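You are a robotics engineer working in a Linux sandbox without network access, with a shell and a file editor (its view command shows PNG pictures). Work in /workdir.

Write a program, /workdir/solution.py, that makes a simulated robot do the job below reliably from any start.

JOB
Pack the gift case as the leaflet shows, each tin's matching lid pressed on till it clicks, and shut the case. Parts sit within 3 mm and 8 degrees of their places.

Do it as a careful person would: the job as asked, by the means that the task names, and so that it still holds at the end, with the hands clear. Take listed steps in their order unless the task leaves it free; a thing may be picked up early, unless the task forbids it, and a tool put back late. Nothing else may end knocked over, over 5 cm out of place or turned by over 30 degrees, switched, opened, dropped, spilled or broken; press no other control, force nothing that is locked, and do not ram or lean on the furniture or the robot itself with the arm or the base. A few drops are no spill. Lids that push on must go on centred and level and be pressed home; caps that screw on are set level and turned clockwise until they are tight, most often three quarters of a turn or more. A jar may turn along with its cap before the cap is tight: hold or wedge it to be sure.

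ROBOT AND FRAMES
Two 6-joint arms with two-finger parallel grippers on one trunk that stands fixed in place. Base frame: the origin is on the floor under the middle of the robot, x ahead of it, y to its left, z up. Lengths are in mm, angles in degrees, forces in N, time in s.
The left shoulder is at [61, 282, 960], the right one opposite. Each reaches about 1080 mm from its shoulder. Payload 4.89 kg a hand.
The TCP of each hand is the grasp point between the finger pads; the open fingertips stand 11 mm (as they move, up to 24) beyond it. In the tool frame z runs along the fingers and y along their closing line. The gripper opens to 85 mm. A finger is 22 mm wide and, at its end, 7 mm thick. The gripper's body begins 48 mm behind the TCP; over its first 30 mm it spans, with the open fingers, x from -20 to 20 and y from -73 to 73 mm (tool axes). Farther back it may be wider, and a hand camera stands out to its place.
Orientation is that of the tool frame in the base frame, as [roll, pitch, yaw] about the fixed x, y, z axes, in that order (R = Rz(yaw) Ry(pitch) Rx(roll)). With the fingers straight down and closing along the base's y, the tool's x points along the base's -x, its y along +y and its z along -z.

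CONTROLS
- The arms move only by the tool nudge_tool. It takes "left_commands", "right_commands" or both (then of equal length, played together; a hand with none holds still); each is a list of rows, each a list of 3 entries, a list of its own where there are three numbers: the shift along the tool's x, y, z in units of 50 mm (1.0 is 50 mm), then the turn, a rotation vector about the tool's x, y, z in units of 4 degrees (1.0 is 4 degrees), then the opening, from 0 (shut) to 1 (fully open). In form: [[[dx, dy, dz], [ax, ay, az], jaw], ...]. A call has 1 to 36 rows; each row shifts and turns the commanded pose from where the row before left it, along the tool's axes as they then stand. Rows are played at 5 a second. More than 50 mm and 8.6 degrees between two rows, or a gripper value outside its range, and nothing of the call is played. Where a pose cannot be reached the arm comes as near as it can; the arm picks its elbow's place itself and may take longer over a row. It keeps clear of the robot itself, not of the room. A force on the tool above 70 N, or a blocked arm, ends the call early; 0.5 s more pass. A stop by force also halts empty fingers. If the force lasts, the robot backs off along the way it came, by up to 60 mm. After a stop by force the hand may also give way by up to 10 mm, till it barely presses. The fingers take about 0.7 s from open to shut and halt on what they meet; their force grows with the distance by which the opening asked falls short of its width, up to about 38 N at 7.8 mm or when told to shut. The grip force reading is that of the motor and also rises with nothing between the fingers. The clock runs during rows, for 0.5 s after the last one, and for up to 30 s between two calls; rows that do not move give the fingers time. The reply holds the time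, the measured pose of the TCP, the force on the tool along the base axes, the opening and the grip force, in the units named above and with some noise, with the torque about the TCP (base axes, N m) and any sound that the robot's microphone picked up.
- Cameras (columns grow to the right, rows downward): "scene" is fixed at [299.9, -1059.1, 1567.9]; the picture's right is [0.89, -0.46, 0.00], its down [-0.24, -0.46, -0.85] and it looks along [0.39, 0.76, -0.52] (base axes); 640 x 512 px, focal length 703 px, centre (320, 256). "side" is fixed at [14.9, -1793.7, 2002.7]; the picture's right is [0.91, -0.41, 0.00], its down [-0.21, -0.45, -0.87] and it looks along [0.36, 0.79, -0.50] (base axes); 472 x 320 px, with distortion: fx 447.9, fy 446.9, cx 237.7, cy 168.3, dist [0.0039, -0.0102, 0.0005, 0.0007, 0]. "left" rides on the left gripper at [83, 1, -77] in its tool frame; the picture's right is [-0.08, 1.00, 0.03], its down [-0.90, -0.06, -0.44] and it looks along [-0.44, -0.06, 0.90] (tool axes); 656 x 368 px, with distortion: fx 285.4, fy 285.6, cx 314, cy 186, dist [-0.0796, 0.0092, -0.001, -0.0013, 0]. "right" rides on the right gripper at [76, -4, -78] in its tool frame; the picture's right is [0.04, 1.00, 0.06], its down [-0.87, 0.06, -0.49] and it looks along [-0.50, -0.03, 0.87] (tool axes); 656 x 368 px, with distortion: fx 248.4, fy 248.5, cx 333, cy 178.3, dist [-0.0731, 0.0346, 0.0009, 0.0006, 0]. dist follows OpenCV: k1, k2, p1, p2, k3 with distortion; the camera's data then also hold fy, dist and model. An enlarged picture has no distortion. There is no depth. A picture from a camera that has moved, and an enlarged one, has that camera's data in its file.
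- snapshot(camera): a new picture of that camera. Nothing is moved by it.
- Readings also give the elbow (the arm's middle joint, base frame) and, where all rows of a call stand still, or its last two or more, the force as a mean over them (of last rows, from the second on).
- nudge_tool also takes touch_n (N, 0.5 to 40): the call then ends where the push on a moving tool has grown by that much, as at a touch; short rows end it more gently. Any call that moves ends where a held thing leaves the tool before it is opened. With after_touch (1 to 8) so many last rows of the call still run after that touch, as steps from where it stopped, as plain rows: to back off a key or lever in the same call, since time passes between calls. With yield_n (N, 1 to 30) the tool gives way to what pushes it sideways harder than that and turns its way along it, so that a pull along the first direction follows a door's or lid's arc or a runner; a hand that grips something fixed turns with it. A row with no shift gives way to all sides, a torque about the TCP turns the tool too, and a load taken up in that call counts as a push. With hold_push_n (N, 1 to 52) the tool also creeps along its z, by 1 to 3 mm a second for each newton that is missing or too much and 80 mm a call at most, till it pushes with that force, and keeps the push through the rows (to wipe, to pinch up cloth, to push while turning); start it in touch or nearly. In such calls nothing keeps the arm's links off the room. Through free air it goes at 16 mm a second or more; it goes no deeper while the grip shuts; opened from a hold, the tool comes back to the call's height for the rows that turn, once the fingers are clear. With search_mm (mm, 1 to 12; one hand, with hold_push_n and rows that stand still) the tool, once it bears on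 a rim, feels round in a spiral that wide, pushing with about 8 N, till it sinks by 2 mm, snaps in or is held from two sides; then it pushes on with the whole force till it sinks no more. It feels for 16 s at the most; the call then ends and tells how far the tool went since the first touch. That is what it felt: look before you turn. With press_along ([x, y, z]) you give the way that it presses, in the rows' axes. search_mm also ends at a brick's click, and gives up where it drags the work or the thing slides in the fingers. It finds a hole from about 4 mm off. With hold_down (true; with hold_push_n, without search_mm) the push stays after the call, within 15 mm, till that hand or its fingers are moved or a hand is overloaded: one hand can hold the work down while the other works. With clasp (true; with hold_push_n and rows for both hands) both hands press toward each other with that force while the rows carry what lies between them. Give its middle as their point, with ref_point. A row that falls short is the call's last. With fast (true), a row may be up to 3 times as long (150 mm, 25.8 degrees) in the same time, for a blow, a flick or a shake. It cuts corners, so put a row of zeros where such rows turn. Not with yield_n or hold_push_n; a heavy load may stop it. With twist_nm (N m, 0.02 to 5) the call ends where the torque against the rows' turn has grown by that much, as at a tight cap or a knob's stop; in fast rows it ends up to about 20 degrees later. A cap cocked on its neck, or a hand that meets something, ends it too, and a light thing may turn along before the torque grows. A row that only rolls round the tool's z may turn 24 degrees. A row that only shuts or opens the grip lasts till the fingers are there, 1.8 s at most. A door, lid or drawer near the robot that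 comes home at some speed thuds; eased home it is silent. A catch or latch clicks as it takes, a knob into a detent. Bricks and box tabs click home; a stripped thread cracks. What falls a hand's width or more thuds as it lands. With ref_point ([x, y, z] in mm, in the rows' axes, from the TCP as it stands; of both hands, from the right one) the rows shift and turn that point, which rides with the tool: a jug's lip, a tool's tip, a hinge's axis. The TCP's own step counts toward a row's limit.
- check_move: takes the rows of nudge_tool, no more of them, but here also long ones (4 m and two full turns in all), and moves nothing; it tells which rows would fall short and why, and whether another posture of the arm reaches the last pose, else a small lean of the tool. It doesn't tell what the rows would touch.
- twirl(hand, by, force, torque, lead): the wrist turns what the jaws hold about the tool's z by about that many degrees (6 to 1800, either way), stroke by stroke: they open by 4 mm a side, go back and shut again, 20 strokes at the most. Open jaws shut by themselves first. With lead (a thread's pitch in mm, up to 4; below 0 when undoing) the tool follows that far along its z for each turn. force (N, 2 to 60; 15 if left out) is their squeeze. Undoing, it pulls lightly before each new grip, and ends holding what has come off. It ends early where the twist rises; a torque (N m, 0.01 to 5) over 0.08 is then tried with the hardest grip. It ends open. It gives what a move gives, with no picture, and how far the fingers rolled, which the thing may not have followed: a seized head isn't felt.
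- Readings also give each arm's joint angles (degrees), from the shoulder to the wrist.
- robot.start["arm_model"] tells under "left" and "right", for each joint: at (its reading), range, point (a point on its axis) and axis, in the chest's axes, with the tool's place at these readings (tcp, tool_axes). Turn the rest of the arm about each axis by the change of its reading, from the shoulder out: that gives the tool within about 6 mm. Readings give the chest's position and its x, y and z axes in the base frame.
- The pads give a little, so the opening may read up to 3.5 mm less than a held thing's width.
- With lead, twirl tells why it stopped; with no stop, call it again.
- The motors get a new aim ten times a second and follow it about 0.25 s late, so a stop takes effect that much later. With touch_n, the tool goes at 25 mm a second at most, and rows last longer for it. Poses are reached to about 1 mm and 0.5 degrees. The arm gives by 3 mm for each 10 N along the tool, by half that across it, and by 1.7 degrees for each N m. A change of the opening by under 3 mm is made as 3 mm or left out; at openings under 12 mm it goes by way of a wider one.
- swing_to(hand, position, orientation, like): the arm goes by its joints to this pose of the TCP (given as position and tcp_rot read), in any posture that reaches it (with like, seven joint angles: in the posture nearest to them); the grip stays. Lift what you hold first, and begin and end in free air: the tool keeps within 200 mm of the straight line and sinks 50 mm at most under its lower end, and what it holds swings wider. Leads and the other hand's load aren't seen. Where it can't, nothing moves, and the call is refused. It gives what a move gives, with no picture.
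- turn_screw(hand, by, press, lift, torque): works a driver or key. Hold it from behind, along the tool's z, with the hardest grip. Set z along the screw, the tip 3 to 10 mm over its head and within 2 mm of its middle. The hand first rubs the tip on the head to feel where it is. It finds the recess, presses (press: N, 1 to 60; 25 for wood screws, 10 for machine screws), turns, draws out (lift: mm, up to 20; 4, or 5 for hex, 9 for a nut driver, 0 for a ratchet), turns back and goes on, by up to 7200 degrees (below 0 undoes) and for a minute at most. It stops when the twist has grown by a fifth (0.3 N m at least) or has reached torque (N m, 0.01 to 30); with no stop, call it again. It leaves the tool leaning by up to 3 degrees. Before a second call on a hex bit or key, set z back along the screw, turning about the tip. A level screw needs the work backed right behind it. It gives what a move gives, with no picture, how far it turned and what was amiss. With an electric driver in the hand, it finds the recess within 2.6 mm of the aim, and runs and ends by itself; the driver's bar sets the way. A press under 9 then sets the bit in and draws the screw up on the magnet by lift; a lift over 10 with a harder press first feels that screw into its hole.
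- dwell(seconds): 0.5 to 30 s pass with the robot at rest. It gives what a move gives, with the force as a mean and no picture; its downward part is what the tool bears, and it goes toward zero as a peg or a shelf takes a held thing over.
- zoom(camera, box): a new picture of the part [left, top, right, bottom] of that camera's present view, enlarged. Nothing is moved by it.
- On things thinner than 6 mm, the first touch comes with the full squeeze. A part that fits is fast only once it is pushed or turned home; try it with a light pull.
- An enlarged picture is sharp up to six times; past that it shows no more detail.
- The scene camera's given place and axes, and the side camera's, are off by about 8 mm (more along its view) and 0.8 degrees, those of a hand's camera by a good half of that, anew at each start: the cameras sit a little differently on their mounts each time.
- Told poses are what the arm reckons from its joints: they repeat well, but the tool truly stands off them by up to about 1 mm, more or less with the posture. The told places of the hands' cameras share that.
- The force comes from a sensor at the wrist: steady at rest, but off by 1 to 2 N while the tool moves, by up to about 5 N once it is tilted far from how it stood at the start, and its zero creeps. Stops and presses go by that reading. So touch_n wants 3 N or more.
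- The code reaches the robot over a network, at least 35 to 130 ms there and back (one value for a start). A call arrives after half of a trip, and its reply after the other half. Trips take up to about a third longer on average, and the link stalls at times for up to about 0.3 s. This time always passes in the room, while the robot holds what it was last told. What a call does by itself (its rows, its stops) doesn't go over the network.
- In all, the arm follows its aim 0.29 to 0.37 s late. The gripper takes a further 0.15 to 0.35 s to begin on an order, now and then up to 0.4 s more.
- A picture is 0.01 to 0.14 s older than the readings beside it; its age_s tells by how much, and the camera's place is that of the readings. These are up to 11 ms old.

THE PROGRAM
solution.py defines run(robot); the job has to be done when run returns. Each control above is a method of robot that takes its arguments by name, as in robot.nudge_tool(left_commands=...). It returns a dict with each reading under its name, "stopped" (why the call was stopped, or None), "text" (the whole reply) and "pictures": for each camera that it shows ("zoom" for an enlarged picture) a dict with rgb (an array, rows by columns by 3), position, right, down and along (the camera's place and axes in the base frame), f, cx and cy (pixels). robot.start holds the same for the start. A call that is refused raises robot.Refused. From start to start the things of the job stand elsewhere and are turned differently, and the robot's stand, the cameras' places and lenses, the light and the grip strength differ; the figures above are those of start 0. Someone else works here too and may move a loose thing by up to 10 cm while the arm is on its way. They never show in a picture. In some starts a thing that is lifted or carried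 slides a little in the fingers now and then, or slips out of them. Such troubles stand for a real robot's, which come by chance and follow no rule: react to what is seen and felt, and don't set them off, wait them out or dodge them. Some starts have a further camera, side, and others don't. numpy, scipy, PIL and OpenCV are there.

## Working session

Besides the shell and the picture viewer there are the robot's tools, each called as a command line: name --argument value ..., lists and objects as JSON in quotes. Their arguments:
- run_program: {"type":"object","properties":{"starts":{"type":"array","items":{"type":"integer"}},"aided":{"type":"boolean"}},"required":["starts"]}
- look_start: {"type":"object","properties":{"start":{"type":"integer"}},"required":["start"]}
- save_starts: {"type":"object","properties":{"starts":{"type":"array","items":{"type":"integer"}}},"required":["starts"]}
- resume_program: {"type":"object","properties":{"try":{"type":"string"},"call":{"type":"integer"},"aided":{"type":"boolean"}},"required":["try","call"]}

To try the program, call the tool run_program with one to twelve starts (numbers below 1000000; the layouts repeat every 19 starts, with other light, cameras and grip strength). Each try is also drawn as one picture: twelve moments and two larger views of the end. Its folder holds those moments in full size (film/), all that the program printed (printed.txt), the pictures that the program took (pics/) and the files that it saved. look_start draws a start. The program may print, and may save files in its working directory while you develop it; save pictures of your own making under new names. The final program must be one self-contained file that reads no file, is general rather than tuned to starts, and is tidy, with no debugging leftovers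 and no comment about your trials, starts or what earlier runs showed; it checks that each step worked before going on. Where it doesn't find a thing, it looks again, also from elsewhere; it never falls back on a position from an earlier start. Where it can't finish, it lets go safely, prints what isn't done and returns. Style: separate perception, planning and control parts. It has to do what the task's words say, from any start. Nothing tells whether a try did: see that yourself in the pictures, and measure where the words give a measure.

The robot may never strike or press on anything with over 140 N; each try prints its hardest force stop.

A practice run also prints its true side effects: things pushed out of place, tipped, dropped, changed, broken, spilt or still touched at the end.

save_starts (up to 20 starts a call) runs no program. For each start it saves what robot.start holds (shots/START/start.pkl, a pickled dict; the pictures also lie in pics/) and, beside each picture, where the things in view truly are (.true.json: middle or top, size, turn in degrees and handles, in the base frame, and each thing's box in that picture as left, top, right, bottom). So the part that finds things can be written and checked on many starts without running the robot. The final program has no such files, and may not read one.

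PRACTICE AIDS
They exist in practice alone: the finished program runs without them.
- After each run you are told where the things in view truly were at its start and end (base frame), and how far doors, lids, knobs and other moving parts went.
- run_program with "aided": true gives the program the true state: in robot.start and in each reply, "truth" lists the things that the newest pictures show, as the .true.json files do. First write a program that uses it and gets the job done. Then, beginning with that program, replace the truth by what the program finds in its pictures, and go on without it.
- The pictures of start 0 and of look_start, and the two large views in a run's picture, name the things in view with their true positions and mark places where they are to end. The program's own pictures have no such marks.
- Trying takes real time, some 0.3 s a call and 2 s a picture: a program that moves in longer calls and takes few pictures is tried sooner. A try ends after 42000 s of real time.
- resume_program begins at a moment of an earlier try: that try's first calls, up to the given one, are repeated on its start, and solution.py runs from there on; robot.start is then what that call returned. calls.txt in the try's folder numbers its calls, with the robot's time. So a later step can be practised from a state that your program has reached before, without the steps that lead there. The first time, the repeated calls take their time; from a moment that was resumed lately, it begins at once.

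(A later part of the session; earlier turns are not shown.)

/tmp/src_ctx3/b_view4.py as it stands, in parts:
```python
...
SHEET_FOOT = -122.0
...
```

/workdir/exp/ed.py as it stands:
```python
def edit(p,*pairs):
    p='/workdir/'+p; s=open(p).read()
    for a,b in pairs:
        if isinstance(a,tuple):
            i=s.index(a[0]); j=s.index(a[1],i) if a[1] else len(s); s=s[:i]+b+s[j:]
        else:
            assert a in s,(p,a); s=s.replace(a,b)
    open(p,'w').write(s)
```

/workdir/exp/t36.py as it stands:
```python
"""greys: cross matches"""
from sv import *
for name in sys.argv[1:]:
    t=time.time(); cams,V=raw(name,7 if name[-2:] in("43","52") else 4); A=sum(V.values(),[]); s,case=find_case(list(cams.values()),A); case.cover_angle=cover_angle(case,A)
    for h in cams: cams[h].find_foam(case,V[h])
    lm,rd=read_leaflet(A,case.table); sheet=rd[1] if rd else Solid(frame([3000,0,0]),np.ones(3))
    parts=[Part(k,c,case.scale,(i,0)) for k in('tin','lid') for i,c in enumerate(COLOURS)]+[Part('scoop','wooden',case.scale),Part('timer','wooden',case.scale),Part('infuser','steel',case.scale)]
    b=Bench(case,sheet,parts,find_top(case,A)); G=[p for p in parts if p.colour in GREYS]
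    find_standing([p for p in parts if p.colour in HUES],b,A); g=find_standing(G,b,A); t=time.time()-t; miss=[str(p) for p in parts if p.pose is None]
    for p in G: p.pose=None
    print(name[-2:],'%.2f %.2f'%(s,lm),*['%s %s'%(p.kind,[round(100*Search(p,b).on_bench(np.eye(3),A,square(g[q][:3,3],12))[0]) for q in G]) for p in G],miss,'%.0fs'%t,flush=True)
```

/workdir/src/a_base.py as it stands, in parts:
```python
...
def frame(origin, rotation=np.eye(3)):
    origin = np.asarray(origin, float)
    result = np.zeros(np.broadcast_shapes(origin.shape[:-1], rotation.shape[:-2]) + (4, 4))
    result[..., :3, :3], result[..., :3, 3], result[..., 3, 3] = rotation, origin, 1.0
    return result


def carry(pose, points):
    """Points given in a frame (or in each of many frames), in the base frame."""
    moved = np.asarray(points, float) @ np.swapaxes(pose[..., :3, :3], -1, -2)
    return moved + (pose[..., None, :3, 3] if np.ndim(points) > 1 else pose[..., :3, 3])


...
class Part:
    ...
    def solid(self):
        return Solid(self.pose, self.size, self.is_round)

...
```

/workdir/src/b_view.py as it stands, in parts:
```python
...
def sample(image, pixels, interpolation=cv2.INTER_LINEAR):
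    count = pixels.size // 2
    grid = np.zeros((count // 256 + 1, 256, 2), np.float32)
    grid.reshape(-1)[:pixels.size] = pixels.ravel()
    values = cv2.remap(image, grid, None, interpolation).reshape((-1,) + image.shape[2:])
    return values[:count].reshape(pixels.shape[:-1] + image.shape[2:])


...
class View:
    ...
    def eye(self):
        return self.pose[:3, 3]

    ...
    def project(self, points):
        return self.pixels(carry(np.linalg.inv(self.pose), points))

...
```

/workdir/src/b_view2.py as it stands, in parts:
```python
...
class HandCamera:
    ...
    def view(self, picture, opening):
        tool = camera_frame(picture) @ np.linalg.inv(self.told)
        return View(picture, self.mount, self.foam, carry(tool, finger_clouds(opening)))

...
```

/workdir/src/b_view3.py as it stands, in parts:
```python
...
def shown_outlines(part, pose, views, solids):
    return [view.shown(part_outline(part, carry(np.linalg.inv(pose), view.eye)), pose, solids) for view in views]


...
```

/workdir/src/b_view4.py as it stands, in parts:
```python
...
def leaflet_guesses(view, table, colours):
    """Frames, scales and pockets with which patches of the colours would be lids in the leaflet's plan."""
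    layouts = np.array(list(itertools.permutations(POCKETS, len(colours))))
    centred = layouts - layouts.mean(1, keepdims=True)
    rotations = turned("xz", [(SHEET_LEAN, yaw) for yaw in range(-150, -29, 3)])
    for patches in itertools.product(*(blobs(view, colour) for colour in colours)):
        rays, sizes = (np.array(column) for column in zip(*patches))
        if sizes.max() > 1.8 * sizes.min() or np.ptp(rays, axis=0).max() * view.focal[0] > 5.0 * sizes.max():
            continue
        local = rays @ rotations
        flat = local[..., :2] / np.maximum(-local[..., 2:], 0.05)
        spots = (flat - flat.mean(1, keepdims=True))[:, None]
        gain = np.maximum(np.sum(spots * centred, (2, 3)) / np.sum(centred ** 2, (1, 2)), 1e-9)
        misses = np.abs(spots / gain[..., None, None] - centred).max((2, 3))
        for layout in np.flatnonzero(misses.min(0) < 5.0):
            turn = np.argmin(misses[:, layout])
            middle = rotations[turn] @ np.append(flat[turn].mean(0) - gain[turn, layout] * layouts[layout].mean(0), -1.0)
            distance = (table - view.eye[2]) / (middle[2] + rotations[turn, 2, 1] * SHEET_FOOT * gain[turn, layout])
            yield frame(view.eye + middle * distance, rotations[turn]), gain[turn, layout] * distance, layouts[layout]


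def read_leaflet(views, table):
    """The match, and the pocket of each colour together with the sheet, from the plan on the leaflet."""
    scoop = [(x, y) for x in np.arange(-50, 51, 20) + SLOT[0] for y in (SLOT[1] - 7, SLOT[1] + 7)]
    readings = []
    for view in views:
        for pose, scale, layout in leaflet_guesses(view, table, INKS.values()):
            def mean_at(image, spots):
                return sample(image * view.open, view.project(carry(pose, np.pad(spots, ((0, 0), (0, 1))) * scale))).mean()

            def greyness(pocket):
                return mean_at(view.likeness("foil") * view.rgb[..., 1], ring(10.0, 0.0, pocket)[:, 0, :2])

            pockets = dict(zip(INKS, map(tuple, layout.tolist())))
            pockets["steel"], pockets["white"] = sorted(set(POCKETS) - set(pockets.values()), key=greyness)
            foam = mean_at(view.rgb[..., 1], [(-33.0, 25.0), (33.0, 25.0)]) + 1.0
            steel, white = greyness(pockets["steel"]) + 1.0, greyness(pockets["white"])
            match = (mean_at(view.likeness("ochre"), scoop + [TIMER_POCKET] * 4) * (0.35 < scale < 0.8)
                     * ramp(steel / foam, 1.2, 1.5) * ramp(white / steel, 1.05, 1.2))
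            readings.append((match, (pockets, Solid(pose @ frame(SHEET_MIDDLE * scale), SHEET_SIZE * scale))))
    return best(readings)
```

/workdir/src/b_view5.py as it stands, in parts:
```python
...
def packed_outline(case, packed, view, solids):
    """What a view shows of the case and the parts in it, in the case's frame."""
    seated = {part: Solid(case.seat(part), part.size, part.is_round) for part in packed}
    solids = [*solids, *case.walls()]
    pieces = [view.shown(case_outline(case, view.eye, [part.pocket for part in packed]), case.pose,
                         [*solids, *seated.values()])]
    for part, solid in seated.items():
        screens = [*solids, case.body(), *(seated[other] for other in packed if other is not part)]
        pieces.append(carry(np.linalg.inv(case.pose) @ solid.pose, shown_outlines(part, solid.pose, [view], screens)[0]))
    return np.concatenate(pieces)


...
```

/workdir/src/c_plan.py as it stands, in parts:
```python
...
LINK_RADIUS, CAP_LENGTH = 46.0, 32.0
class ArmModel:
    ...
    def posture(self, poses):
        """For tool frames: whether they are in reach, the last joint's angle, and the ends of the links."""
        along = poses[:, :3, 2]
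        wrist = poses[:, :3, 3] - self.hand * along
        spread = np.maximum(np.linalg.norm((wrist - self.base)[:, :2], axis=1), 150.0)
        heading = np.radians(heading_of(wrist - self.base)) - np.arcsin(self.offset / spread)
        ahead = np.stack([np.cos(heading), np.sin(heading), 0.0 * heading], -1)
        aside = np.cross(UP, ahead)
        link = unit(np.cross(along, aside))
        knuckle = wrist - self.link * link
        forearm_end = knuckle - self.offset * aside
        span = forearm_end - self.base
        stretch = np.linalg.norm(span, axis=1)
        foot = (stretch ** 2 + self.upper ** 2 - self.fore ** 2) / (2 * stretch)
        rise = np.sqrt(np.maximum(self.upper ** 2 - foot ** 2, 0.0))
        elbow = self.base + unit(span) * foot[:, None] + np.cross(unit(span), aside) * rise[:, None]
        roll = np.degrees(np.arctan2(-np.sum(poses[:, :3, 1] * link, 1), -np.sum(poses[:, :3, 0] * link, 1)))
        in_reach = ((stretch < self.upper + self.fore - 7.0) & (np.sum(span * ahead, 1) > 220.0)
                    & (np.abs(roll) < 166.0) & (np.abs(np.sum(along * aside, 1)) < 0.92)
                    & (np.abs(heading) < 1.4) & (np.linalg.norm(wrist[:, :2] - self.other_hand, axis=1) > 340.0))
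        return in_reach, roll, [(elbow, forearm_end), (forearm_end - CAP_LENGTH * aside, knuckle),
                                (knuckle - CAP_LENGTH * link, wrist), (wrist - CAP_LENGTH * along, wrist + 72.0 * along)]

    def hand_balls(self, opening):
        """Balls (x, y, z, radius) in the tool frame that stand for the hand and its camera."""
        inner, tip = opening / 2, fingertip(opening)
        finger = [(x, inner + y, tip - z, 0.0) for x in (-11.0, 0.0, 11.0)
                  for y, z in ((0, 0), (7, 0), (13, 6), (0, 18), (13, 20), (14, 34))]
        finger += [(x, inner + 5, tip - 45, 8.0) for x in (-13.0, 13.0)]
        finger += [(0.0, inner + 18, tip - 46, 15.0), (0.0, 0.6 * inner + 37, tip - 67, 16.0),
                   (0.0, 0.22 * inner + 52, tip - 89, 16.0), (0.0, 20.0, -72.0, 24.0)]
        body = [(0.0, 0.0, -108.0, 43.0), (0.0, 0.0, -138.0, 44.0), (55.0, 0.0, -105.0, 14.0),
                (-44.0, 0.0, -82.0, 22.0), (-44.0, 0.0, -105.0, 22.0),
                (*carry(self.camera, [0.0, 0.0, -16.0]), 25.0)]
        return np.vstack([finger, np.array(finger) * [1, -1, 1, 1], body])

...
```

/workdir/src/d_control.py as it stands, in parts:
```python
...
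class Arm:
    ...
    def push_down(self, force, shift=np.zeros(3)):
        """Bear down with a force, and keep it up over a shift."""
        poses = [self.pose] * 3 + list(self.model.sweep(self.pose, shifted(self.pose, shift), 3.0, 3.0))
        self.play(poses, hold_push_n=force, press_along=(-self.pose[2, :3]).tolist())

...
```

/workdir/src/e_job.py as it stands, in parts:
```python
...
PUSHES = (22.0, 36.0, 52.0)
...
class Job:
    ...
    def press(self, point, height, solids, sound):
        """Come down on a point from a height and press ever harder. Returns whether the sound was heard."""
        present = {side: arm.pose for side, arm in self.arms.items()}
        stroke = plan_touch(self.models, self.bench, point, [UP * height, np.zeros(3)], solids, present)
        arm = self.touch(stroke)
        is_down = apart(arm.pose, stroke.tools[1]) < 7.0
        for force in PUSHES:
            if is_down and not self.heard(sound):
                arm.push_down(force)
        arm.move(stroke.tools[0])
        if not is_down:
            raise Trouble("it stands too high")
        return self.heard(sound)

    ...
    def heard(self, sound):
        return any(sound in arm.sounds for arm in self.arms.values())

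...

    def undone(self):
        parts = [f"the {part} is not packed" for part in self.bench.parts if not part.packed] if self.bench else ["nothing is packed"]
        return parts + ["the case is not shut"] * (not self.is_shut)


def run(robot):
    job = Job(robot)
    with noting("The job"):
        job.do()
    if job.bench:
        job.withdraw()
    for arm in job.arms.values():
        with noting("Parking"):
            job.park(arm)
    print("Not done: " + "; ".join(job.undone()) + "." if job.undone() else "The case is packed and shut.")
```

run_program --starts '[55,56,57,58,59,60,62,73]'

```text
start 55: the program ran to its end; ended at 682 s after 285 calls; force stops 0; side effects: none; picture: runs/025_start55/film.png
truly, at the start (base frame, mm): gift case middle [710.0, -179.0, 745.0], turned -179.0 degrees; gift tin middle [702.0, 246.0, 755.0], turned 122.0 degrees; gift tin middle [767.0, 149.0, 755.0], turned 173.0 degrees; gift tin middle [953.0, 105.0, 755.0], turned -67.0 degrees; gift tin middle [630.0, 67.0, 755.0], turned -101.0 degrees; gift tin middle [685.0, 114.0, 755.0], turned 77.0 degrees; tea infuser middle [904.0, -26.0, 753.0], turned -136.0 degrees; sand timer middle [888.0, 53.0, 757.0], turned 20.0 degrees; bamboo scoop middle [842.0, -420.0, 740.0], turned 80.0 degrees; gift tin lid middle [677.0, -415.0, 737.0], turned -127.0 degrees; gift tin lid middle [770.0, -563.0, 737.0], turned 145.0 degrees; gift tin lid middle [893.0, -205.0, 737.0], turned -103.0 degrees; gift tin lid middle [615.0, -468.0, 737.0], turned 76.0 degrees; gift tin lid middle [582.0, -353.0, 737.0], turned -125.0 degrees; gift case lid middle [715.0, -343.0, 847.0], turned to 110.0 degrees (shut 0.0, open 110.0)
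truly, at the end (base frame, mm): gift case middle [711.0, -179.0, 745.0], turned -178.0 degrees; gift tin middle [783.0, -238.0, 761.0], turned 33.0 degrees; gift tin middle [713.0, -240.0, 761.0], turned 95.0 degrees; gift tin middle [643.0, -242.0, 761.0], turned -125.0 degrees; gift tin middle [781.0, -168.0, 761.0], turned -120.0 degrees; gift tin middle [711.0, -171.0, 761.0], turned 58.0 degrees; tea infuser middle [641.0, -172.0, 760.0], turned 5.0 degrees; sand timer middle [633.0, -111.0, 763.0], turned 12.0 degrees; bamboo scoop middle [741.0, -108.0, 760.0], turned 2.0 degrees; gift tin lid middle [783.0, -238.0, 782.0], turned 135.0 degrees; gift tin lid middle [713.0, -240.0, 782.0], turned 117.0 degrees; gift tin lid middle [643.0, -242.0, 782.0], turned -172.0 degrees; gift tin lid middle [781.0, -168.0, 782.0], turned 138.0 degrees; gift tin lid middle [711.0, -171.0, 782.0], turned -124.0 degrees
truly, parts that move: gift case lid turns from 0 (shut) to 110 (open) degrees: 110 at the start, -0 to 110 on the way, -0 at the end
The case is packed and shut.
calls 285 pics 64 real 837 cpu 103 mem 350

start 56: the program ran to its end; ended at 624 s after 292 calls; force stops 0; side effects: none; picture: runs/025_start56/film.png
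truly, at the start (base frame, mm): gift case middle [755.0, -64.0, 743.0], turned -99.0 degrees; gift tin middle [865.0, 102.0, 752.0], turned 123.0 degrees; gift tin middle [1042.0, 122.0, 752.0], turned -76.0 degrees; gift tin middle [815.0, 237.0, 752.0], turned -128.0 degrees; gift tin middle [803.0, 118.0, 752.0], turned 94.0 degrees; gift tin middle [667.0, 329.0, 752.0], turned 180.0 degrees; tea infuser middle [731.0, 285.0, 751.0], turned 154.0 degrees; sand timer middle [640.0, 131.0, 754.0], turned -21.0 degrees; bamboo scoop middle [750.0, -459.0, 738.0], turned -126.0 degrees; gift tin lid middle [665.0, -412.0, 735.0], turned -54.0 degrees; gift tin lid middle [645.0, -295.0, 735.0], turned -47.0 degrees; gift tin lid middle [785.0, -275.0, 735.0], turned 45.0 degrees; gift tin lid middle [570.0, -389.0, 735.0], turned -55.0 degrees; gift tin lid middle [649.0, -226.0, 735.0], turned -90.0 degrees
truly, at the end (base frame, mm): gift case middle [755.0, -58.0, 743.0], turned -99.0 degrees; gift tin middle [825.0, -1.0, 758.0], turned 84.0 degrees; gift tin middle [814.0, -68.0, 758.0], turned -74.0 degrees; gift tin middle [803.0, -134.0, 758.0], turned -157.0 degrees; gift tin middle [758.0, 10.0, 758.0], turned 55.0 degrees; gift tin middle [746.0, -56.0, 758.0], turned 151.0 degrees; tea infuser middle [737.0, -123.0, 757.0], turned 105.0 degrees; sand timer middle [677.0, -120.0, 761.0], turned -40.0 degrees; bamboo scoop middle [694.0, -17.0, 757.0], turned -99.0 degrees; gift tin lid middle [825.0, -1.0, 779.0], turned -13.0 degrees; gift tin lid middle [814.0, -68.0, 779.0], turned -16.0 degrees; gift tin lid middle [803.0, -134.0, 779.0], turned 76.0 degrees; gift tin lid middle [758.0, 10.0, 779.0], turned -4.0 degrees; gift tin lid middle [746.0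, -56.0, 779.0], turned -89.0 degrees
truly, parts that move: gift case lid turns from 0 (shut) to 110 (open) degrees: 110 at the start, -0 to 110 on the way, -0 at the end
The case is packed and shut.
calls 292 pics 66 real 805 cpu 102 mem 351

start 57: the program ran to its end; ended at 611 s after 287 calls; force stops 0; side effects: none; picture: runs/025_start57/film.png
truly, at the start (base frame, mm): gift case middle [762.0, 146.0, 750.0], turned -83.0 degrees; gift tin middle [811.0, 369.0, 758.0], turned -20.0 degrees; gift tin middle [960.0, 460.0, 758.0], turned 31.0 degrees; gift tin middle [694.0, -20.0, 758.0], turned -128.0 degrees; gift tin middle [667.0, 355.0, 758.0], turned 7.0 degrees; gift tin middle [821.0, 479.0, 758.0], turned -15.0 degrees; tea infuser middle [889.0, 359.0, 757.0], turned -79.0 degrees; sand timer middle [626.0, 193.0, 760.0], turned -8.0 degrees; bamboo scoop middle [797.0, -148.0, 745.0], turned 23.0 degrees; gift tin lid middle [731.0, -267.0, 742.0], turned -71.0 degrees; gift tin lid middle [684.0, -145.0, 742.0], turned 102.0 degrees; gift tin lid middle [829.0, -53.0, 742.0], turned -129.0 degrees; gift tin lid middle [913.0, 18.0, 742.0], turned -124.0 degrees; gift tin lid middle [908.0, -161.0, 742.0], turned -179.0 degrees; gift case lid middle [907.0, 163.0, 841.0], turned to 110.0 degrees (shut 0.0, open 110.0)
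truly, at the end (base frame, mm): gift case middle [762.0, 146.0, 750.0], turned -83.0 degrees; gift tin middle [810.0, 215.0, 764.0], turned 17.0 degrees; gift tin middle [817.0, 153.0, 764.0], turned 67.0 degrees; gift tin middle [824.0, 91.0, 764.0], turned -132.0 degrees; gift tin middle [748.0, 208.0, 764.0], turned -36.0 degrees; gift tin middle [754.0, 146.0, 764.0], turned -39.0 degrees; tea infuser middle [762.0, 83.0, 763.0], turned -123.0 degrees; sand timer middle [707.0, 72.0, 766.0], turned -12.0 degrees; bamboo scoop middle [697.0, 168.0, 763.0], turned 96.0 degrees; gift tin lid middle [810.0, 215.0, 783.0], turned 15.0 degrees; gift tin lid middle [817.0, 153.0, 783.0], turned 98.0 degrees; gift tin lid middle [824.0, 91.0, 783.0], turned -142.0 degrees; gift tin lid middle [748.0, 208.0, 783.0], turned -147.0 degrees; gift tin lid middle [754.0, 146.0, 783.0], turned 137.0 degrees
truly, parts that move: gift case lid turns from 0 (shut) to 110 (open) degrees: 110 at the start, -0 to 110 on the way, -0 at the end
The case is packed and shut.
calls 287 pics 64 real 785 cpu 102 mem 338

start 58: the program ran to its end; ended at 658 s after 291 calls; force stops 0; side effects: none; picture: runs/025_start58/film.png
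truly, at the start (base frame, mm): gift case middle [787.0, 166.0, 750.0], turned -74.0 degrees; gift tin middle [874.0, 493.0, 758.0], turned -68.0 degrees; gift tin middle [573.0, 454.0, 758.0], turned 132.0 degrees; gift tin middle [656.0, 354.0, 758.0], turned -78.0 degrees; gift tin middle [588.0, 371.0, 758.0], turned -143.0 degrees; gift tin middle [651.0, 538.0, 758.0], turned -58.0 degrees; tea infuser middle [760.0, 427.0, 757.0], turned 101.0 degrees; sand timer middle [875.0, 555.0, 760.0], turned -102.0 degrees; bamboo scoop middle [853.0, -19.0, 745.0], turned 115.0 degrees; gift tin lid middle [668.0, 59.0, 742.0], turned 9.0 degrees; gift tin lid middle [863.0, -248.0, 742.0], turned -7.0 degrees; gift tin lid middle [614.0, 251.0, 742.0], turned -37.0 degrees; gift tin lid middle [678.0, -140.0, 742.0], turned -159.0 degrees; gift tin lid middle [810.0, -160.0, 742.0], turned 60.0 degrees
truly, at the end (base frame, mm): gift case middle [789.0, 161.0, 750.0], turned -75.0 degrees; gift tin middle [826.0, 236.0, 764.0], turned -124.0 degrees; gift tin middle [842.0, 175.0, 764.0], turned 87.0 degrees; gift tin middle [859.0, 114.0, 764.0], turned -104.0 degrees; gift tin middle [766.0, 220.0, 764.0], turned -177.0 degrees; gift tin middle [782.0, 159.0, 764.0], turned -96.0 degrees; tea infuser middle [798.0, 99.0, 763.0], turned 74.0 degrees; sand timer middle [747.0, 78.0, 766.0], turned -139.0 degrees; bamboo scoop middle [722.0, 172.0, 763.0], turned 105.0 degrees; gift tin lid middle [826.0, 236.0, 783.0], turned 4.0 degrees; gift tin lid middle [842.0, 175.0, 783.0], turned 54.0 degrees; gift tin lid middle [859.0, 114.0, 783.0], turned -62.0 degrees; gift tin lid middle [766.0, 220.0, 783.0], turned -165.0 degrees; gift tin lid middle [782.0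, 159.0, 783.0], turned 105.0 degrees
truly, parts that move: gift case lid turns from 0 (shut) to 110 (open) degrees: 110 at the start, -0 to 110 on the way, -0 at the end
The case is packed and shut.
calls 291 pics 65 real 858 cpu 101 mem 358

start 59: the program ran to its end; ended at 745 s after 310 calls; force stops 0; side effects: none; picture: runs/025_start59/film.png
truly, at the start (base frame, mm): gift case middle [783.0, 77.0, 746.0], turned -96.0 degrees; gift tin middle [812.0, 453.0, 754.0], turned 12.0 degrees; gift tin middle [847.0, 224.0, 754.0], turned 172.0 degrees; gift tin middle [634.0, 414.0, 754.0], turned -112.0 degrees; gift tin middle [996.0, 308.0, 754.0], turned -172.0 degrees; gift tin middle [944.0, 175.0, 754.0], turned -87.0 degrees; tea infuser middle [641.0, 233.0, 753.0], turned -42.0 degrees; sand timer middle [738.0, 293.0, 756.0], turned -51.0 degrees; bamboo scoop middle [865.0, -86.0, 741.0], turned 159.0 degrees; gift tin lid middle [733.0, -304.0, 738.0], turned 71.0 degrees; gift tin lid middle [825.0, -437.0, 738.0], turned 103.0 degrees; gift tin lid middle [907.0, -251.0, 738.0], turned -113.0 degrees; gift tin lid middle [780.0, -136.0, 738.0], turned -76.0 degrees; gift tin lid middle [674.0, -68.0, 738.0], turned -45.0 degrees; gift case lid middle [928.0, 62.0, 837.0], turned to 110.0 degrees (shut 0.0, open 110.0)
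truly, at the end (base frame, mm): gift case middle [783.0, 77.0, 746.0], turned -96.0 degrees; gift tin middle [844.0, 133.0, 760.0], turned -44.0 degrees; gift tin middle [838.0, 72.0, 760.0], turned 126.0 degrees; gift tin middle [832.0, 9.0, 760.0], turned -159.0 degrees; gift tin middle [782.0, 141.0, 760.0], turned 1.0 degrees; gift tin middle [776.0, 78.0, 760.0], turned -123.0 degrees; tea infuser middle [770.0, 17.0, 759.0], turned -47.0 degrees; sand timer middle [715.0, 15.0, 762.0], turned -77.0 degrees; bamboo scoop middle [724.0, 111.0, 759.0], turned 84.0 degrees; gift tin lid middle [844.0, 133.0, 779.0], turned 106.0 degrees; gift tin lid middle [838.0, 72.0, 779.0], turned 147.0 degrees; gift tin lid middle [832.0, 9.0, 779.0], turned -158.0 degrees; gift tin lid middle [782.0, 141.0, 779.0], turned -102.0 degrees; gift tin lid middle [776.0, 78.0, 779.0], turned -71.0 degrees
truly, parts that move: gift case lid turns from 0 (shut) to 110 (open) degrees: 110 at the start, -0 to 110 on the way, -0 at the end
The wooden scoop: it slipped out of the fingers.
The case is packed and shut.
calls 310 pics 74 real 1247 cpu 450 mem 353

start 60: the program ran to its end; ended at 625 s after 291 calls; force stops 0; side effects: none; picture: runs/025_start60/film.png
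truly, at the start (base frame, mm): gift case middle [794.0, 146.0, 748.0], turned -101.0 degrees; gift tin middle [757.0, 476.0, 757.0], turned -146.0 degrees; gift tin middle [827.0, 479.0, 757.0], turned -110.0 degrees; gift tin middle [675.0, 436.0, 757.0], turned 106.0 degrees; gift tin middle [970.0, 295.0, 757.0], turned -74.0 degrees; gift tin middle [644.0, 342.0, 757.0], turned -50.0 degrees; tea infuser middle [875.0, 413.0, 756.0], turned -162.0 degrees; sand timer middle [815.0, 319.0, 759.0], turned -51.0 degrees; bamboo scoop middle [981.0, -106.0, 743.0], turned 129.0 degrees; gift tin lid middle [792.0, -188.0, 740.0], turned -33.0 degrees; gift tin lid middle [874.0, -97.0, 740.0], turned -175.0 degrees; gift tin lid middle [906.0, -169.0, 740.0], turned 180.0 degrees; gift tin lid middle [688.0, -58.0, 740.0], turned -94.0 degrees; gift tin lid middle [794.0, -63.0, 740.0], turned -126.0 degrees
truly, at the end (base frame, mm): gift case middle [795.0, 146.0, 748.0], turned -102.0 degrees; gift tin middle [867.0, 199.0, 763.0], turned -138.0 degrees; gift tin middle [853.0, 133.0, 763.0], turned -91.0 degrees; gift tin middle [838.0, 68.0, 763.0], turned 55.0 degrees; gift tin middle [801.0, 212.0, 763.0], turned 94.0 degrees; gift tin middle [788.0, 148.0, 763.0], turned -72.0 degrees; tea infuser middle [774.0, 82.0, 762.0], turned -143.0 degrees; sand timer middle [714.0, 88.0, 765.0], turned -64.0 degrees; bamboo scoop middle [736.0, 190.0, 762.0], turned -102.0 degrees; gift tin lid middle [867.0, 199.0, 783.0], turned 25.0 degrees; gift tin lid middle [853.0, 133.0, 783.0], turned -157.0 degrees; gift tin lid middle [838.0, 68.0, 783.0], turned -142.0 degrees; gift tin lid middle [801.0, 212.0, 783.0], turned -25.0 degrees; gift tin lid middle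 [788.0, 148.0, 783.0], turned -157.0 degrees
truly, parts that move: gift case lid turns from 0 (shut) to 110 (open) degrees: 110 at the start, -0 to 110 on the way, -0 at the end
The case is packed and shut.
calls 291 pics 67 real 789 cpu 99 mem 356

start 62: the program ran to its end; ended at 901 s after 375 calls; force stops 0; side effects: none; picture: runs/025_start62/film.png
truly, at the start (base frame, mm): gift case middle [860.0, -186.0, 743.0], turned 63.0 degrees; gift tin middle [627.0, 113.0, 751.0], turned 146.0 degrees; gift tin middle [717.0, 102.0, 751.0], turned -72.0 degrees; gift tin middle [847.0, 76.0, 751.0], turned -96.0 degrees; gift tin middle [980.0, 121.0, 751.0], turned 161.0 degrees; gift tin middle [693.0, -23.0, 751.0], turned -161.0 degrees; tea infuser middle [605.0, -3.0, 750.0], turned 153.0 degrees; sand timer middle [971.0, 37.0, 753.0], turned -166.0 degrees; bamboo scoop middle [803.0, -483.0, 738.0], turned 25.0 degrees; gift tin lid middle [603.0, -542.0, 735.0], turned 47.0 degrees; gift tin lid middle [695.0, -479.0, 735.0], turned -33.0 degrees; gift tin lid middle [773.0, -341.0, 735.0], turned 94.0 degrees; gift tin lid middle [549.0, -403.0, 735.0], turned -39.0 degrees; gift tin lid middle [648.0, -365.0, 735.0], turned -8.0 degrees; gift case lid middle [728.0, -120.0, 834.0], turned to 110.0 degrees (shut 0.0, open 110.0)
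truly, at the end (base frame, mm): gift case middle [862.0, -186.0, 743.0], turned 63.0 degrees; gift tin middle [786.0, -217.0, 757.0], turned -130.0 degrees; gift tin middle [814.0, -161.0, 757.0], turned 12.0 degrees; gift tin middle [841.0, -105.0, 757.0], turned -42.0 degrees; gift tin middle [841.0, -245.0, 757.0], turned 114.0 degrees; gift tin middle [870.0, -189.0, 757.0], turned -123.0 degrees; tea infuser middle [897.0, -133.0, 756.0], turned 47.0 degrees; sand timer middle [949.0, -152.0, 759.0], turned -143.0 degrees; bamboo scoop middle [906.0, -239.0, 756.0], turned 64.0 degrees; gift tin lid middle [786.0, -217.0, 776.0], turned 92.0 degrees; gift tin lid middle [814.0, -161.0, 776.0], turned 1.0 degrees; gift tin lid middle [841.0, -105.0, 776.0], turned -153.0 degrees; gift tin lid middle [841.0, -245.0, 776.0], turned -6.0 degrees; gift tin lid middle [870.0, -189.0, 776.0], turned -65.0 degrees
truly, parts that move: gift case lid turns from 0 (shut) to 110 (open) degrees: 110 at the start, -0 to 110 on the way, -0 at the end
The white tin: it slipped out of the fingers.
The yellow tin: it is not where it should be.
The case is packed and shut.
calls 375 pics 95 real 1055 cpu 194 mem 456

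start 73: the program ran to its end; ended at 809 s after 328 calls; force stops 0; side effects: none; picture: runs/025_start73/film.png
truly, at the start (base frame, mm): gift case middle [880.0, 117.0, 751.0], turned 91.0 degrees; gift tin middle [887.0, 447.0, 760.0], turned 78.0 degrees; gift tin middle [675.0, 443.0, 760.0], turned 95.0 degrees; gift tin middle [672.0, 233.0, 760.0], turned -142.0 degrees; gift tin middle [681.0, 125.0, 760.0], turned 11.0 degrees; gift tin middle [828.0, 321.0, 760.0], turned 100.0 degrees; tea infuser middle [714.0, 352.0, 759.0], turned 121.0 degrees; sand timer middle [926.0, 368.0, 762.0], turned 141.0 degrees; bamboo scoop middle [980.0, -224.0, 746.0], turned -139.0 degrees; gift tin lid middle [1003.0, -69.0, 743.0], turned 163.0 degrees; gift tin lid middle [726.0, -109.0, 743.0], turned 90.0 degrees; gift tin lid middle [888.0, -311.0, 743.0], turned 103.0 degrees; gift tin lid middle [804.0, -223.0, 743.0], turned 16.0 degrees; gift tin lid middle [690.0, -14.0, 743.0], turned -66.0 degrees; gift case lid middle [725.0, 115.0, 847.0], turned to 110.0 degrees (shut 0.0, open 110.0)
truly, at the end (base frame, mm): gift case middle [881.0, 117.0, 751.0], turned 91.0 degrees; gift tin middle [824.0, 49.0, 766.0], turned -70.0 degrees; gift tin middle [824.0, 116.0, 766.0], turned -55.0 degrees; gift tin middle [823.0, 181.0, 766.0], turned 86.0 degrees; gift tin middle [889.0, 50.0, 766.0], turned -91.0 degrees; gift tin middle [889.0, 117.0, 766.0], turned 90.0 degrees; tea infuser middle [889.0, 182.0, 765.0], turned 62.0 degrees; sand timer middle [946.0, 189.0, 768.0], turned -129.0 degrees; bamboo scoop middle [947.0, 87.0, 765.0], turned -89.0 degrees; gift tin lid middle [824.0, 49.0, 785.0], turned -86.0 degrees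; gift tin lid middle [824.0, 116.0, 785.0], turned 160.0 degrees; gift tin lid middle [823.0, 182.0, 785.0], turned -28.0 degrees; gift tin lid middle [889.0, 50.0, 785.0], turned 56.0 degrees; gift tin lid middle [889.0, 117.0, 785.0], turned -35.0 degrees
truly, parts that move: gift case lid turns from 0 (shut) to 110 (open) degrees: 110 at the start, -0 to 110 on the way, -0 at the end
The wooden scoop: it is not where it should be.
The case is packed and shut.
calls 328 pics 77 real 968 cpu 132 mem 341
```

```bash
cd /workdir/exp; cp ../solution.py good_025.py; python ins2.py 025; ./lg 025_start59 'TROUBLE' 40 | grep -v 'seen\|on_things'; ./lg 025_start56 'SHUT' 14 all
```

```text
tin 42 [-0.9 -0.5  0.3  1.1  3. ] 21.3@56:75/23>14.5[4.  1.7] 2.5@58:30/11 15.0@58:47/15>14.8[ 1.2 -2.7]! 3.0@58:57/16
lid 40 [0.5 0.9 1.8 2.4 3.2] 3.2@62:285/76
scoop 8 [-1.4 -1.2 -0.6  0.3  0.6]
timer 8 [-1.4 -1.3 -0.8  0.2  1.1] 18.5@58:249/56>-1.2[ 1.6 -2.9]! 1.1@62:323/84
infuser 9 [-1.5 -1.3 -0.3 -0.1  0.2] 16.9@62:337/88>6.3[-2.5 -0.3]
221/50 TROUBLE it slipped out of the fingers
221/50 WITHDRAW
222/50 FIND wooden scoop
227/52 on_bench wooden scoop 0.05 [669.9 44.3 742.2] [0. 0. 1.]
227/52 on_bench wooden scoop 0.10 [580.7 245.8 790.2] [1. 0.3 0. ]
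233/56 on_bench wooden scoop 0.00 False False
233/56 on_bench wooden scoop 0.00 False False
233/56 REVIEW
237/58 case 0.60 [ 0.1 -0.6 0.1] -0.07
237/58 case 0.60 [ 0.1 -0.6 0.1] -0.06
237/58 TAKE wooden scoop right [721. 59.3 768.1] [97. -0. 0.] way [ 0. 0. 34.1] to [724.6 110.7 785. ] cost 100
246/61 hold wooden scoop 0.53 [0.1 0.1 0.6] [ 0. -0.1 -0. ]
246/61 case 0.72 [-0.5 0.6 0.1] -0.00
254/62 TAKE wooden timer left [738.3 291.9 756.4] [-0. -0. 0.] way [ 0. 0. 60.9] to [714.4 15.8 790.8] cost 20
265/65 hold wooden timer 0.46 [-0. -0.1 0. ] [ 0. -0.2 0. ]
265/65 case 0.62 [-0.1 -0.6 0.1] -0.04
273/66 TAKE steel infuser right [641.2 232.7 753.8] [40. -0. 0.] way [ 0. 0. 62.6] to [769.2 15.3 787.1] cost 33
282/69 hold steel infuser 0.63 [0.1 0. 0.9] [-0. 0.5 0. ]
282/69 case 0.72 [ 0.3 0.1 -0. ] 0.10
290/70 REVIEW
296/72 case 0.60 [0.3 0. 0. ] -0.01
296/72 case 0.60 [0.3 0. 0. ] -0.01
277/64 SHUT
278/64 r 32 [ 918.4 -106.6 986.1] F [-1.1 -0.3 0.6] w 85.10 
279/64 r 16 touch=6.0 [922.6 -83.7 919.9] F [-0.9 -0.5 0.8] w 85.10 
280/64 r 34 [631.7 -32.4 867. ] F [-0.3 -1.1 0.1] w 85.10 click
281/64 r 2 [631.6 -32.3 867.3] F [-0.2 -1.1 0.2] w 0.00 
282/64 r 7 [681.9 -45.7 885.6] F [ 0.1 -0.2 -0.5] w 0.00 
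283/64 r 15 touch=6.0 [682.6 -45.8 820.2] F [ 0.2 -1.2 0. ] w 0.00 
284/64 r 7 touch=6.0 [682.6 -45.7 816.1] F [ 0. -0.2 1.3] w 0.00 stop 6 (right hand): the force on t 
285/64 r 6 [681.9 -45.7 885.5] F [ 0.1 -0.4 -0.4] w 0.00 
286/64 r 17 [740.3 -63. 978.5] F [-0.6 -0.6 -0.8] w 0.00 
287/64 r 2 [740.2 -63. 978.5] F [-0.4 -0.3 -0.6] w 84.90 
289/65 r 19 [760.4 -72.9 978.5] F [-0.2 -0.1 -0.6] w 85.10 
290/66 cover 0.00
290/66 WITHDRAW
```

View /workdir/runs/025_start62/film.png

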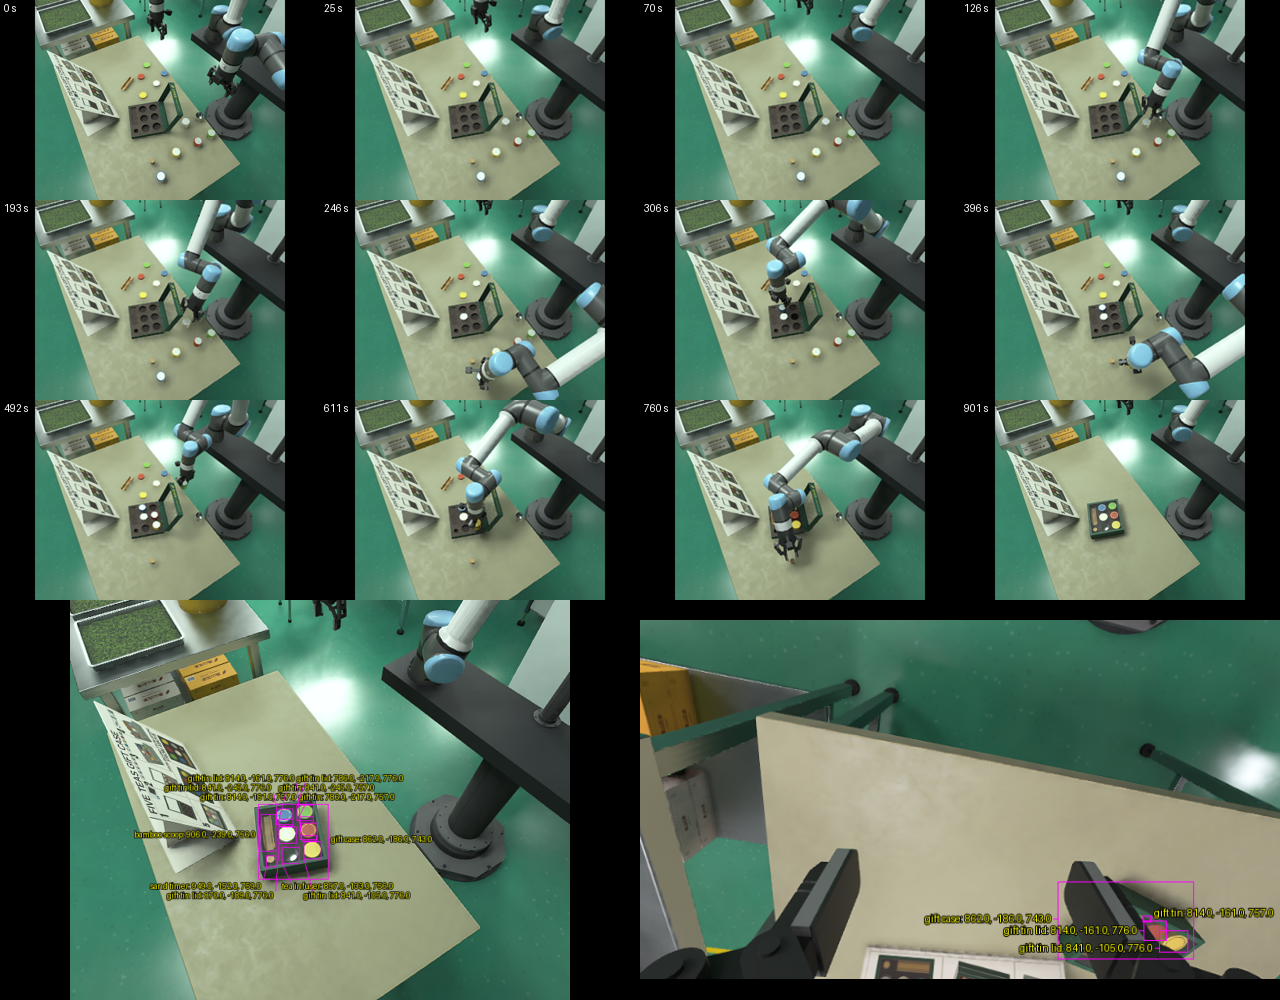

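```bash
cd /workdir/exp; ./lg 025_start56 'TAKE yellow tin' 34 all; echo; ./lg 025_start58 'TAKE blue tin' 32 all
```

```text
51/16 TAKE yellow tin left [815.4 237. 752.8] [-0. 5. 0.] way [ 0. 0. 64.6] to [ 802.4 -140.4 785.7] cost 25
52/16 l 12 [815.7 237.4 843.2] F [0.3 0.3 0.6] w 53.60 
53/16 l 2 [815.7 237.3 843.1] F [0.2 0.3 0.2] w 63.70 
54/17 seen is_there yellow tin 0.71 [ 0.3 0.3 -0. ] [0. 0. 0.1]
55/17 l 14 touch=6.0 [815.2 237. 780.1] F [-0.7 0.4 0.3] w 63.70 
56/18 seen is_there yellow tin 0.69 [0.2 0.4 0. ] [0. 0. 0.]
57/18 l 2 [815.1 236.9 780.3] F [ 0.1 -0.3 2.6] w 47.10 
58/18 l 36 [ 796.1 -114.8 819.7] F [-0.3 0.7 -0.3] w 47.10 
59/18 l 4 [ 800.4 -140.2 823.1] F [-0.2 0.7 -0.7] w 47.10 
60/19 hold yellow tin 0.66 [ 0.1 0.2 -0.2] [-0. 0.7 0. ]
60/19 case 0.65 [0.6 0.2 0.1] 0.05
61/19 l 4 touch=6.0 [ 802.7 -140.5 812.2] F [-0.1 0. 0.1] w 47.10 
62/19 l 15 touch=6.0 [ 803.4 -140.6 786.5] F [-0.4 0.5 0.9] w 47.10 stop 14 (left hand): the force on t 
63/19 l 2 [ 803.4 -140.6 786.5] F [-0.1 0.4 0. ] w 52.90 
64/19 l 5 [ 803.5 -140.7 842. ] F [ 0.3 0.2 -0.1] w 52.90 
65/20 seen is_there yellow tin 0.61 [ 0.7 -0.8 0. ] [0. 0. 0.1]
65/20 TAKE red tin left [1042.8 122.1 752.8] [-10. 30. 0.] way [ 0. 0. 64.6] to [812.2 -71.1 787.5] cost 64
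66/20 l 16 [1039.8 122.8 844.3] F [-1.4 0. 2.3] w 52.90 
67/20 l 2 [1039.8 122.8 844.3] F [-1.5 -0.1 2.1] w 63.70 
68/21 seen is_there red tin 0.67 [ 1.6 0.5 -0. ] [0. 0. 0.1]
69/21 l 2 [1040.7 122.6 845.6] F [-1.2 0.2 1.9] w 63.70 
70/21 l 14 touch=6.0 [1040.6 122.8 781.3] F [-1. 0.5 2.1] w 63.70 
71/22 seen is_there red tin 0.62 [ 1.8 -0.4 0.2] [ 0. 0. -0.]
72/22 l 2 [1040.2 122.8 780.5] F [-1.2 0.3 1.9] w 46.70 
73/22 l 36 [806.9 -55.7 825.5] F [-0.9 -0.2 0.9] w 46.70 
74/22 l 3 [810.3 -69.1 825. ] F [-0.9 0.6 0.9] w 46.70 
75/23 hold red tin 0.59 [-0.5 -0.1 -0.7] [ 0. -0.1 -0. ]
75/23 case 0.55 [-0.3 -0.1 0.1] 0.01
76/23 l 4 touch=6.0 [811.1 -69.4 812.7] F [-1. -0.1 1.6] w 46.70 
77/23 l 2 [811.1 -69.5 812.5] F [-0.9 0.3 1.5] w 46.70 
78/23 l 2 [811.1 -69.5 812.5] F [-1.2 0.2 1.4] w 46.70 
79/23 l 2 [810.1 -69.4 812.5] F [-0.9 -0.1 1.5] w 46.70 
80/23 l 15 touch=6.0 [810.5 -70.2 808.3] F [-1.2 0. 1.7] w 46.70 stop 5 (left hand): the force on th 
81/23 l 2 hold_=8.0 searc=3.0 [814.5 -68.5 801.5] F [-0.9 -0.1 1.4] w 46.70 stop 2 (left hand): it sank and be

38/12 TAKE blue tin left [587.8 369.5 758.7] [10. -0. 0.] way [ 0. 0. 60.] to [761.8 223.2 790.1] cost 21
39/12 l 12 [587.5 369.1 843. ] F [ 0.2 -0.9 0.4] w 50.00 
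40/12 l 2 [587.4 369.1 843. ] F [ 0. -1. 0.3] w 60.10 
41/13 seen is_there blue tin 0.68 [-0.3 0.9 -0. ] [ 0. 0. -0.]
42/13 l 2 [587.5 370. 844. ] F [-0.6 -0.9 0.6] w 60.10 
43/13 l 13 touch=6.0 [587.7 370. 784.1] F [-0.4 0. 1. ] w 60.10 
44/14 seen is_there blue tin 0.66 [ 0.6 -0.1 -0.1] [0. 0. 0.]
45/14 l 2 [587.6 370. 784.2] F [-0.2 -0.4 0.9] w 43.30 
46/14 l 26 [760.2 222.9 824.3] F [-0.6 -0.3 -0.4] w 43.30 
47/15 hold blue tin 0.66 [0.1 0.1 0.2] [-0. 0.4 -0. ]
47/15 case 0.73 [-0.5 0.1 0. ] -0.08
48/15 l 4 touch=6.0 [761.3 223.9 813.9] F [-0.7 -0.6 0.3] w 43.30 
49/15 l 2 [761.3 223.9 813.8] F [-0.5 -0.6 0.7] w 43.30 
50/15 l 2 [761.4 222.9 813.7] F [-0.2 -0.8 0.3] w 43.30 
51/15 l 2 [760.6 224. 814.4] F [-0.4 -0.4 -0.3] w 43.30 
52/15 l 14 touch=6.0 [761.3 223.6 805.1] F [-0.1 -0.2 2. ] w 42.80 stop 7 (left hand): the force on th 
53/15 l 2 hold_=8.0 searc=3.0 [762.5 220.9 804.9] F [1.2 1.8 7.1] w 42.80 
54/15 l 3 [761.3 219.7 818.3] F [ 0.6 -0.6 0.5] w 42.80 
55/15 l 2 [762.4 220.9 821.8] F [-0.4 -0.8 -0.3] w 42.80 
56/15 l 5 [761.2 222.9 825.6] F [-0.2 -1.3 3.7] w 42.80 
57/16 hold blue tin 0.53 [ 1.4 0.1 12.3] [ 0. 0.1 -0. ]
57/16 case 0.37 [-0.3 -1.4 0. ] -0.03
57/16 case 0.74 [-0.9 -3.2 -0. ] -1.10
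58/16 l 2 touch=6.0 [761.3 221.4 824.5] F [-0.2 0. 0.3] w 42.80 
59/16 l 2 [762.4 219.9 825.5] F [-0.2 0. -0.7] w 42.80 
60/16 l 2 [762.6 220.2 826.6] F [ 0.1 -0.2 0.1] w 42.80 
61/16 l 2 [762.6 220.1 826.6] F [-0.1 -0.3 0.1] w 42.80 
62/16 l 14 touch=6.0 [762. 219.9 805. ] F [0.2 0. 1.9] w 42.80 stop 12 (left hand): the force on t 
63/16 l 2 [762. 219.9 805. ] F [ 0. -0.3 0.8] w 49.10 
64/16 l 5 [761.7 220.2 856.7] F [-0.1 0.2 0.5] w 49.10 
65/17 seen is_there blue tin 0.58 [ 2.1 -1.1 -0. ] [ 0. 0. -0.]
65/17 TAKE yellow tin left [655.2 353. 758.5] [ 9.9 -0. 0. ] way [ 0. 0. 60.3] to [854.6 116.4 790.1] cost 32
```

```bash
cd /workdir/exp; export OMP_NUM_THREADS=1 OPENBLAS_NUM_THREADS=1; python - <<'E'
from ed import edit
edit('src/e_job.py',
('''        for force in PUSHES:
            if is_down and not self.heard(sound):
                arm.push_down(force)
''','''        for force in PUSHES if is_down else ():
            arm.push_down(force)
            if self.heard(sound):
                break
'''),
(('    def undone(self):','def run(robot)'),'''    def undone(self):
        if not self.bench:
            return ["nothing is packed"]
        loose = [f"the {part} is not packed" for part in self.bench.parts if not part.packed]
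        return loose if self.is_shut else [*loose, "the case is not shut"]


'''))
edit('src/c_plan.py',
(('        return in_reach, roll, [(elbow','    def hand_balls'),'''        ends = [(elbow, forearm_end), (forearm_end - CAP_LENGTH * aside, knuckle),
                (knuckle - CAP_LENGTH * link, wrist), (wrist - CAP_LENGTH * along, wrist + 72.0 * along)]
        return in_reach, roll, ends

'''))
edit('src/b_view5.py',
('''        pieces.append(carry(np.linalg.inv(case.pose) @ solid.pose, shown_outlines(part, solid.pose, [view], screens)[0]))
''','''        outline = shown_outlines(part, solid.pose, [view], screens)[0]
        pieces.append(carry(np.linalg.inv(case.pose) @ solid.pose, outline))
'''))
edit('src/b_view4.py',
(('            middle = rotations[turn] @','def read_leaflet'),'''            rotation, size = rotations[turn], gain[turn, layout]
            middle = rotation @ np.append(flat[turn].mean(0) - size * layouts[layout].mean(0), -1.0)
            distance = (table - view.eye[2]) / (middle[2] + rotation[2, 1] * SHEET_FOOT * size)
            yield frame(view.eye + middle * distance, rotation), size * distance, layouts[layout]


'''),
('''                return sample(image * view.open, view.project(carry(pose, np.pad(spots, ((0, 0), (0, 1))) * scale))).mean()
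''','''                points = carry(pose, np.pad(spots, ((0, 0), (0, 1))) * scale)
                return sample(image * view.open, view.project(points)).mean()
'''))
E
cd ..; ./build.sh; python exp/lint.py; (exp/mk 0 4 &  cd exp; python t36.py 020_start43; wait); ./build.sh exp/wrap.py
```

```text
2150 solution.py
unknown ['trouble']
unused ['run']
attr? []
long []
4 ok 176 1691 37s
43 0.85 0.99 tin [57, 23, 37] lid [23, 64, 26] infuser [48, 25, 61] [] 79s
2210 solution.py
```

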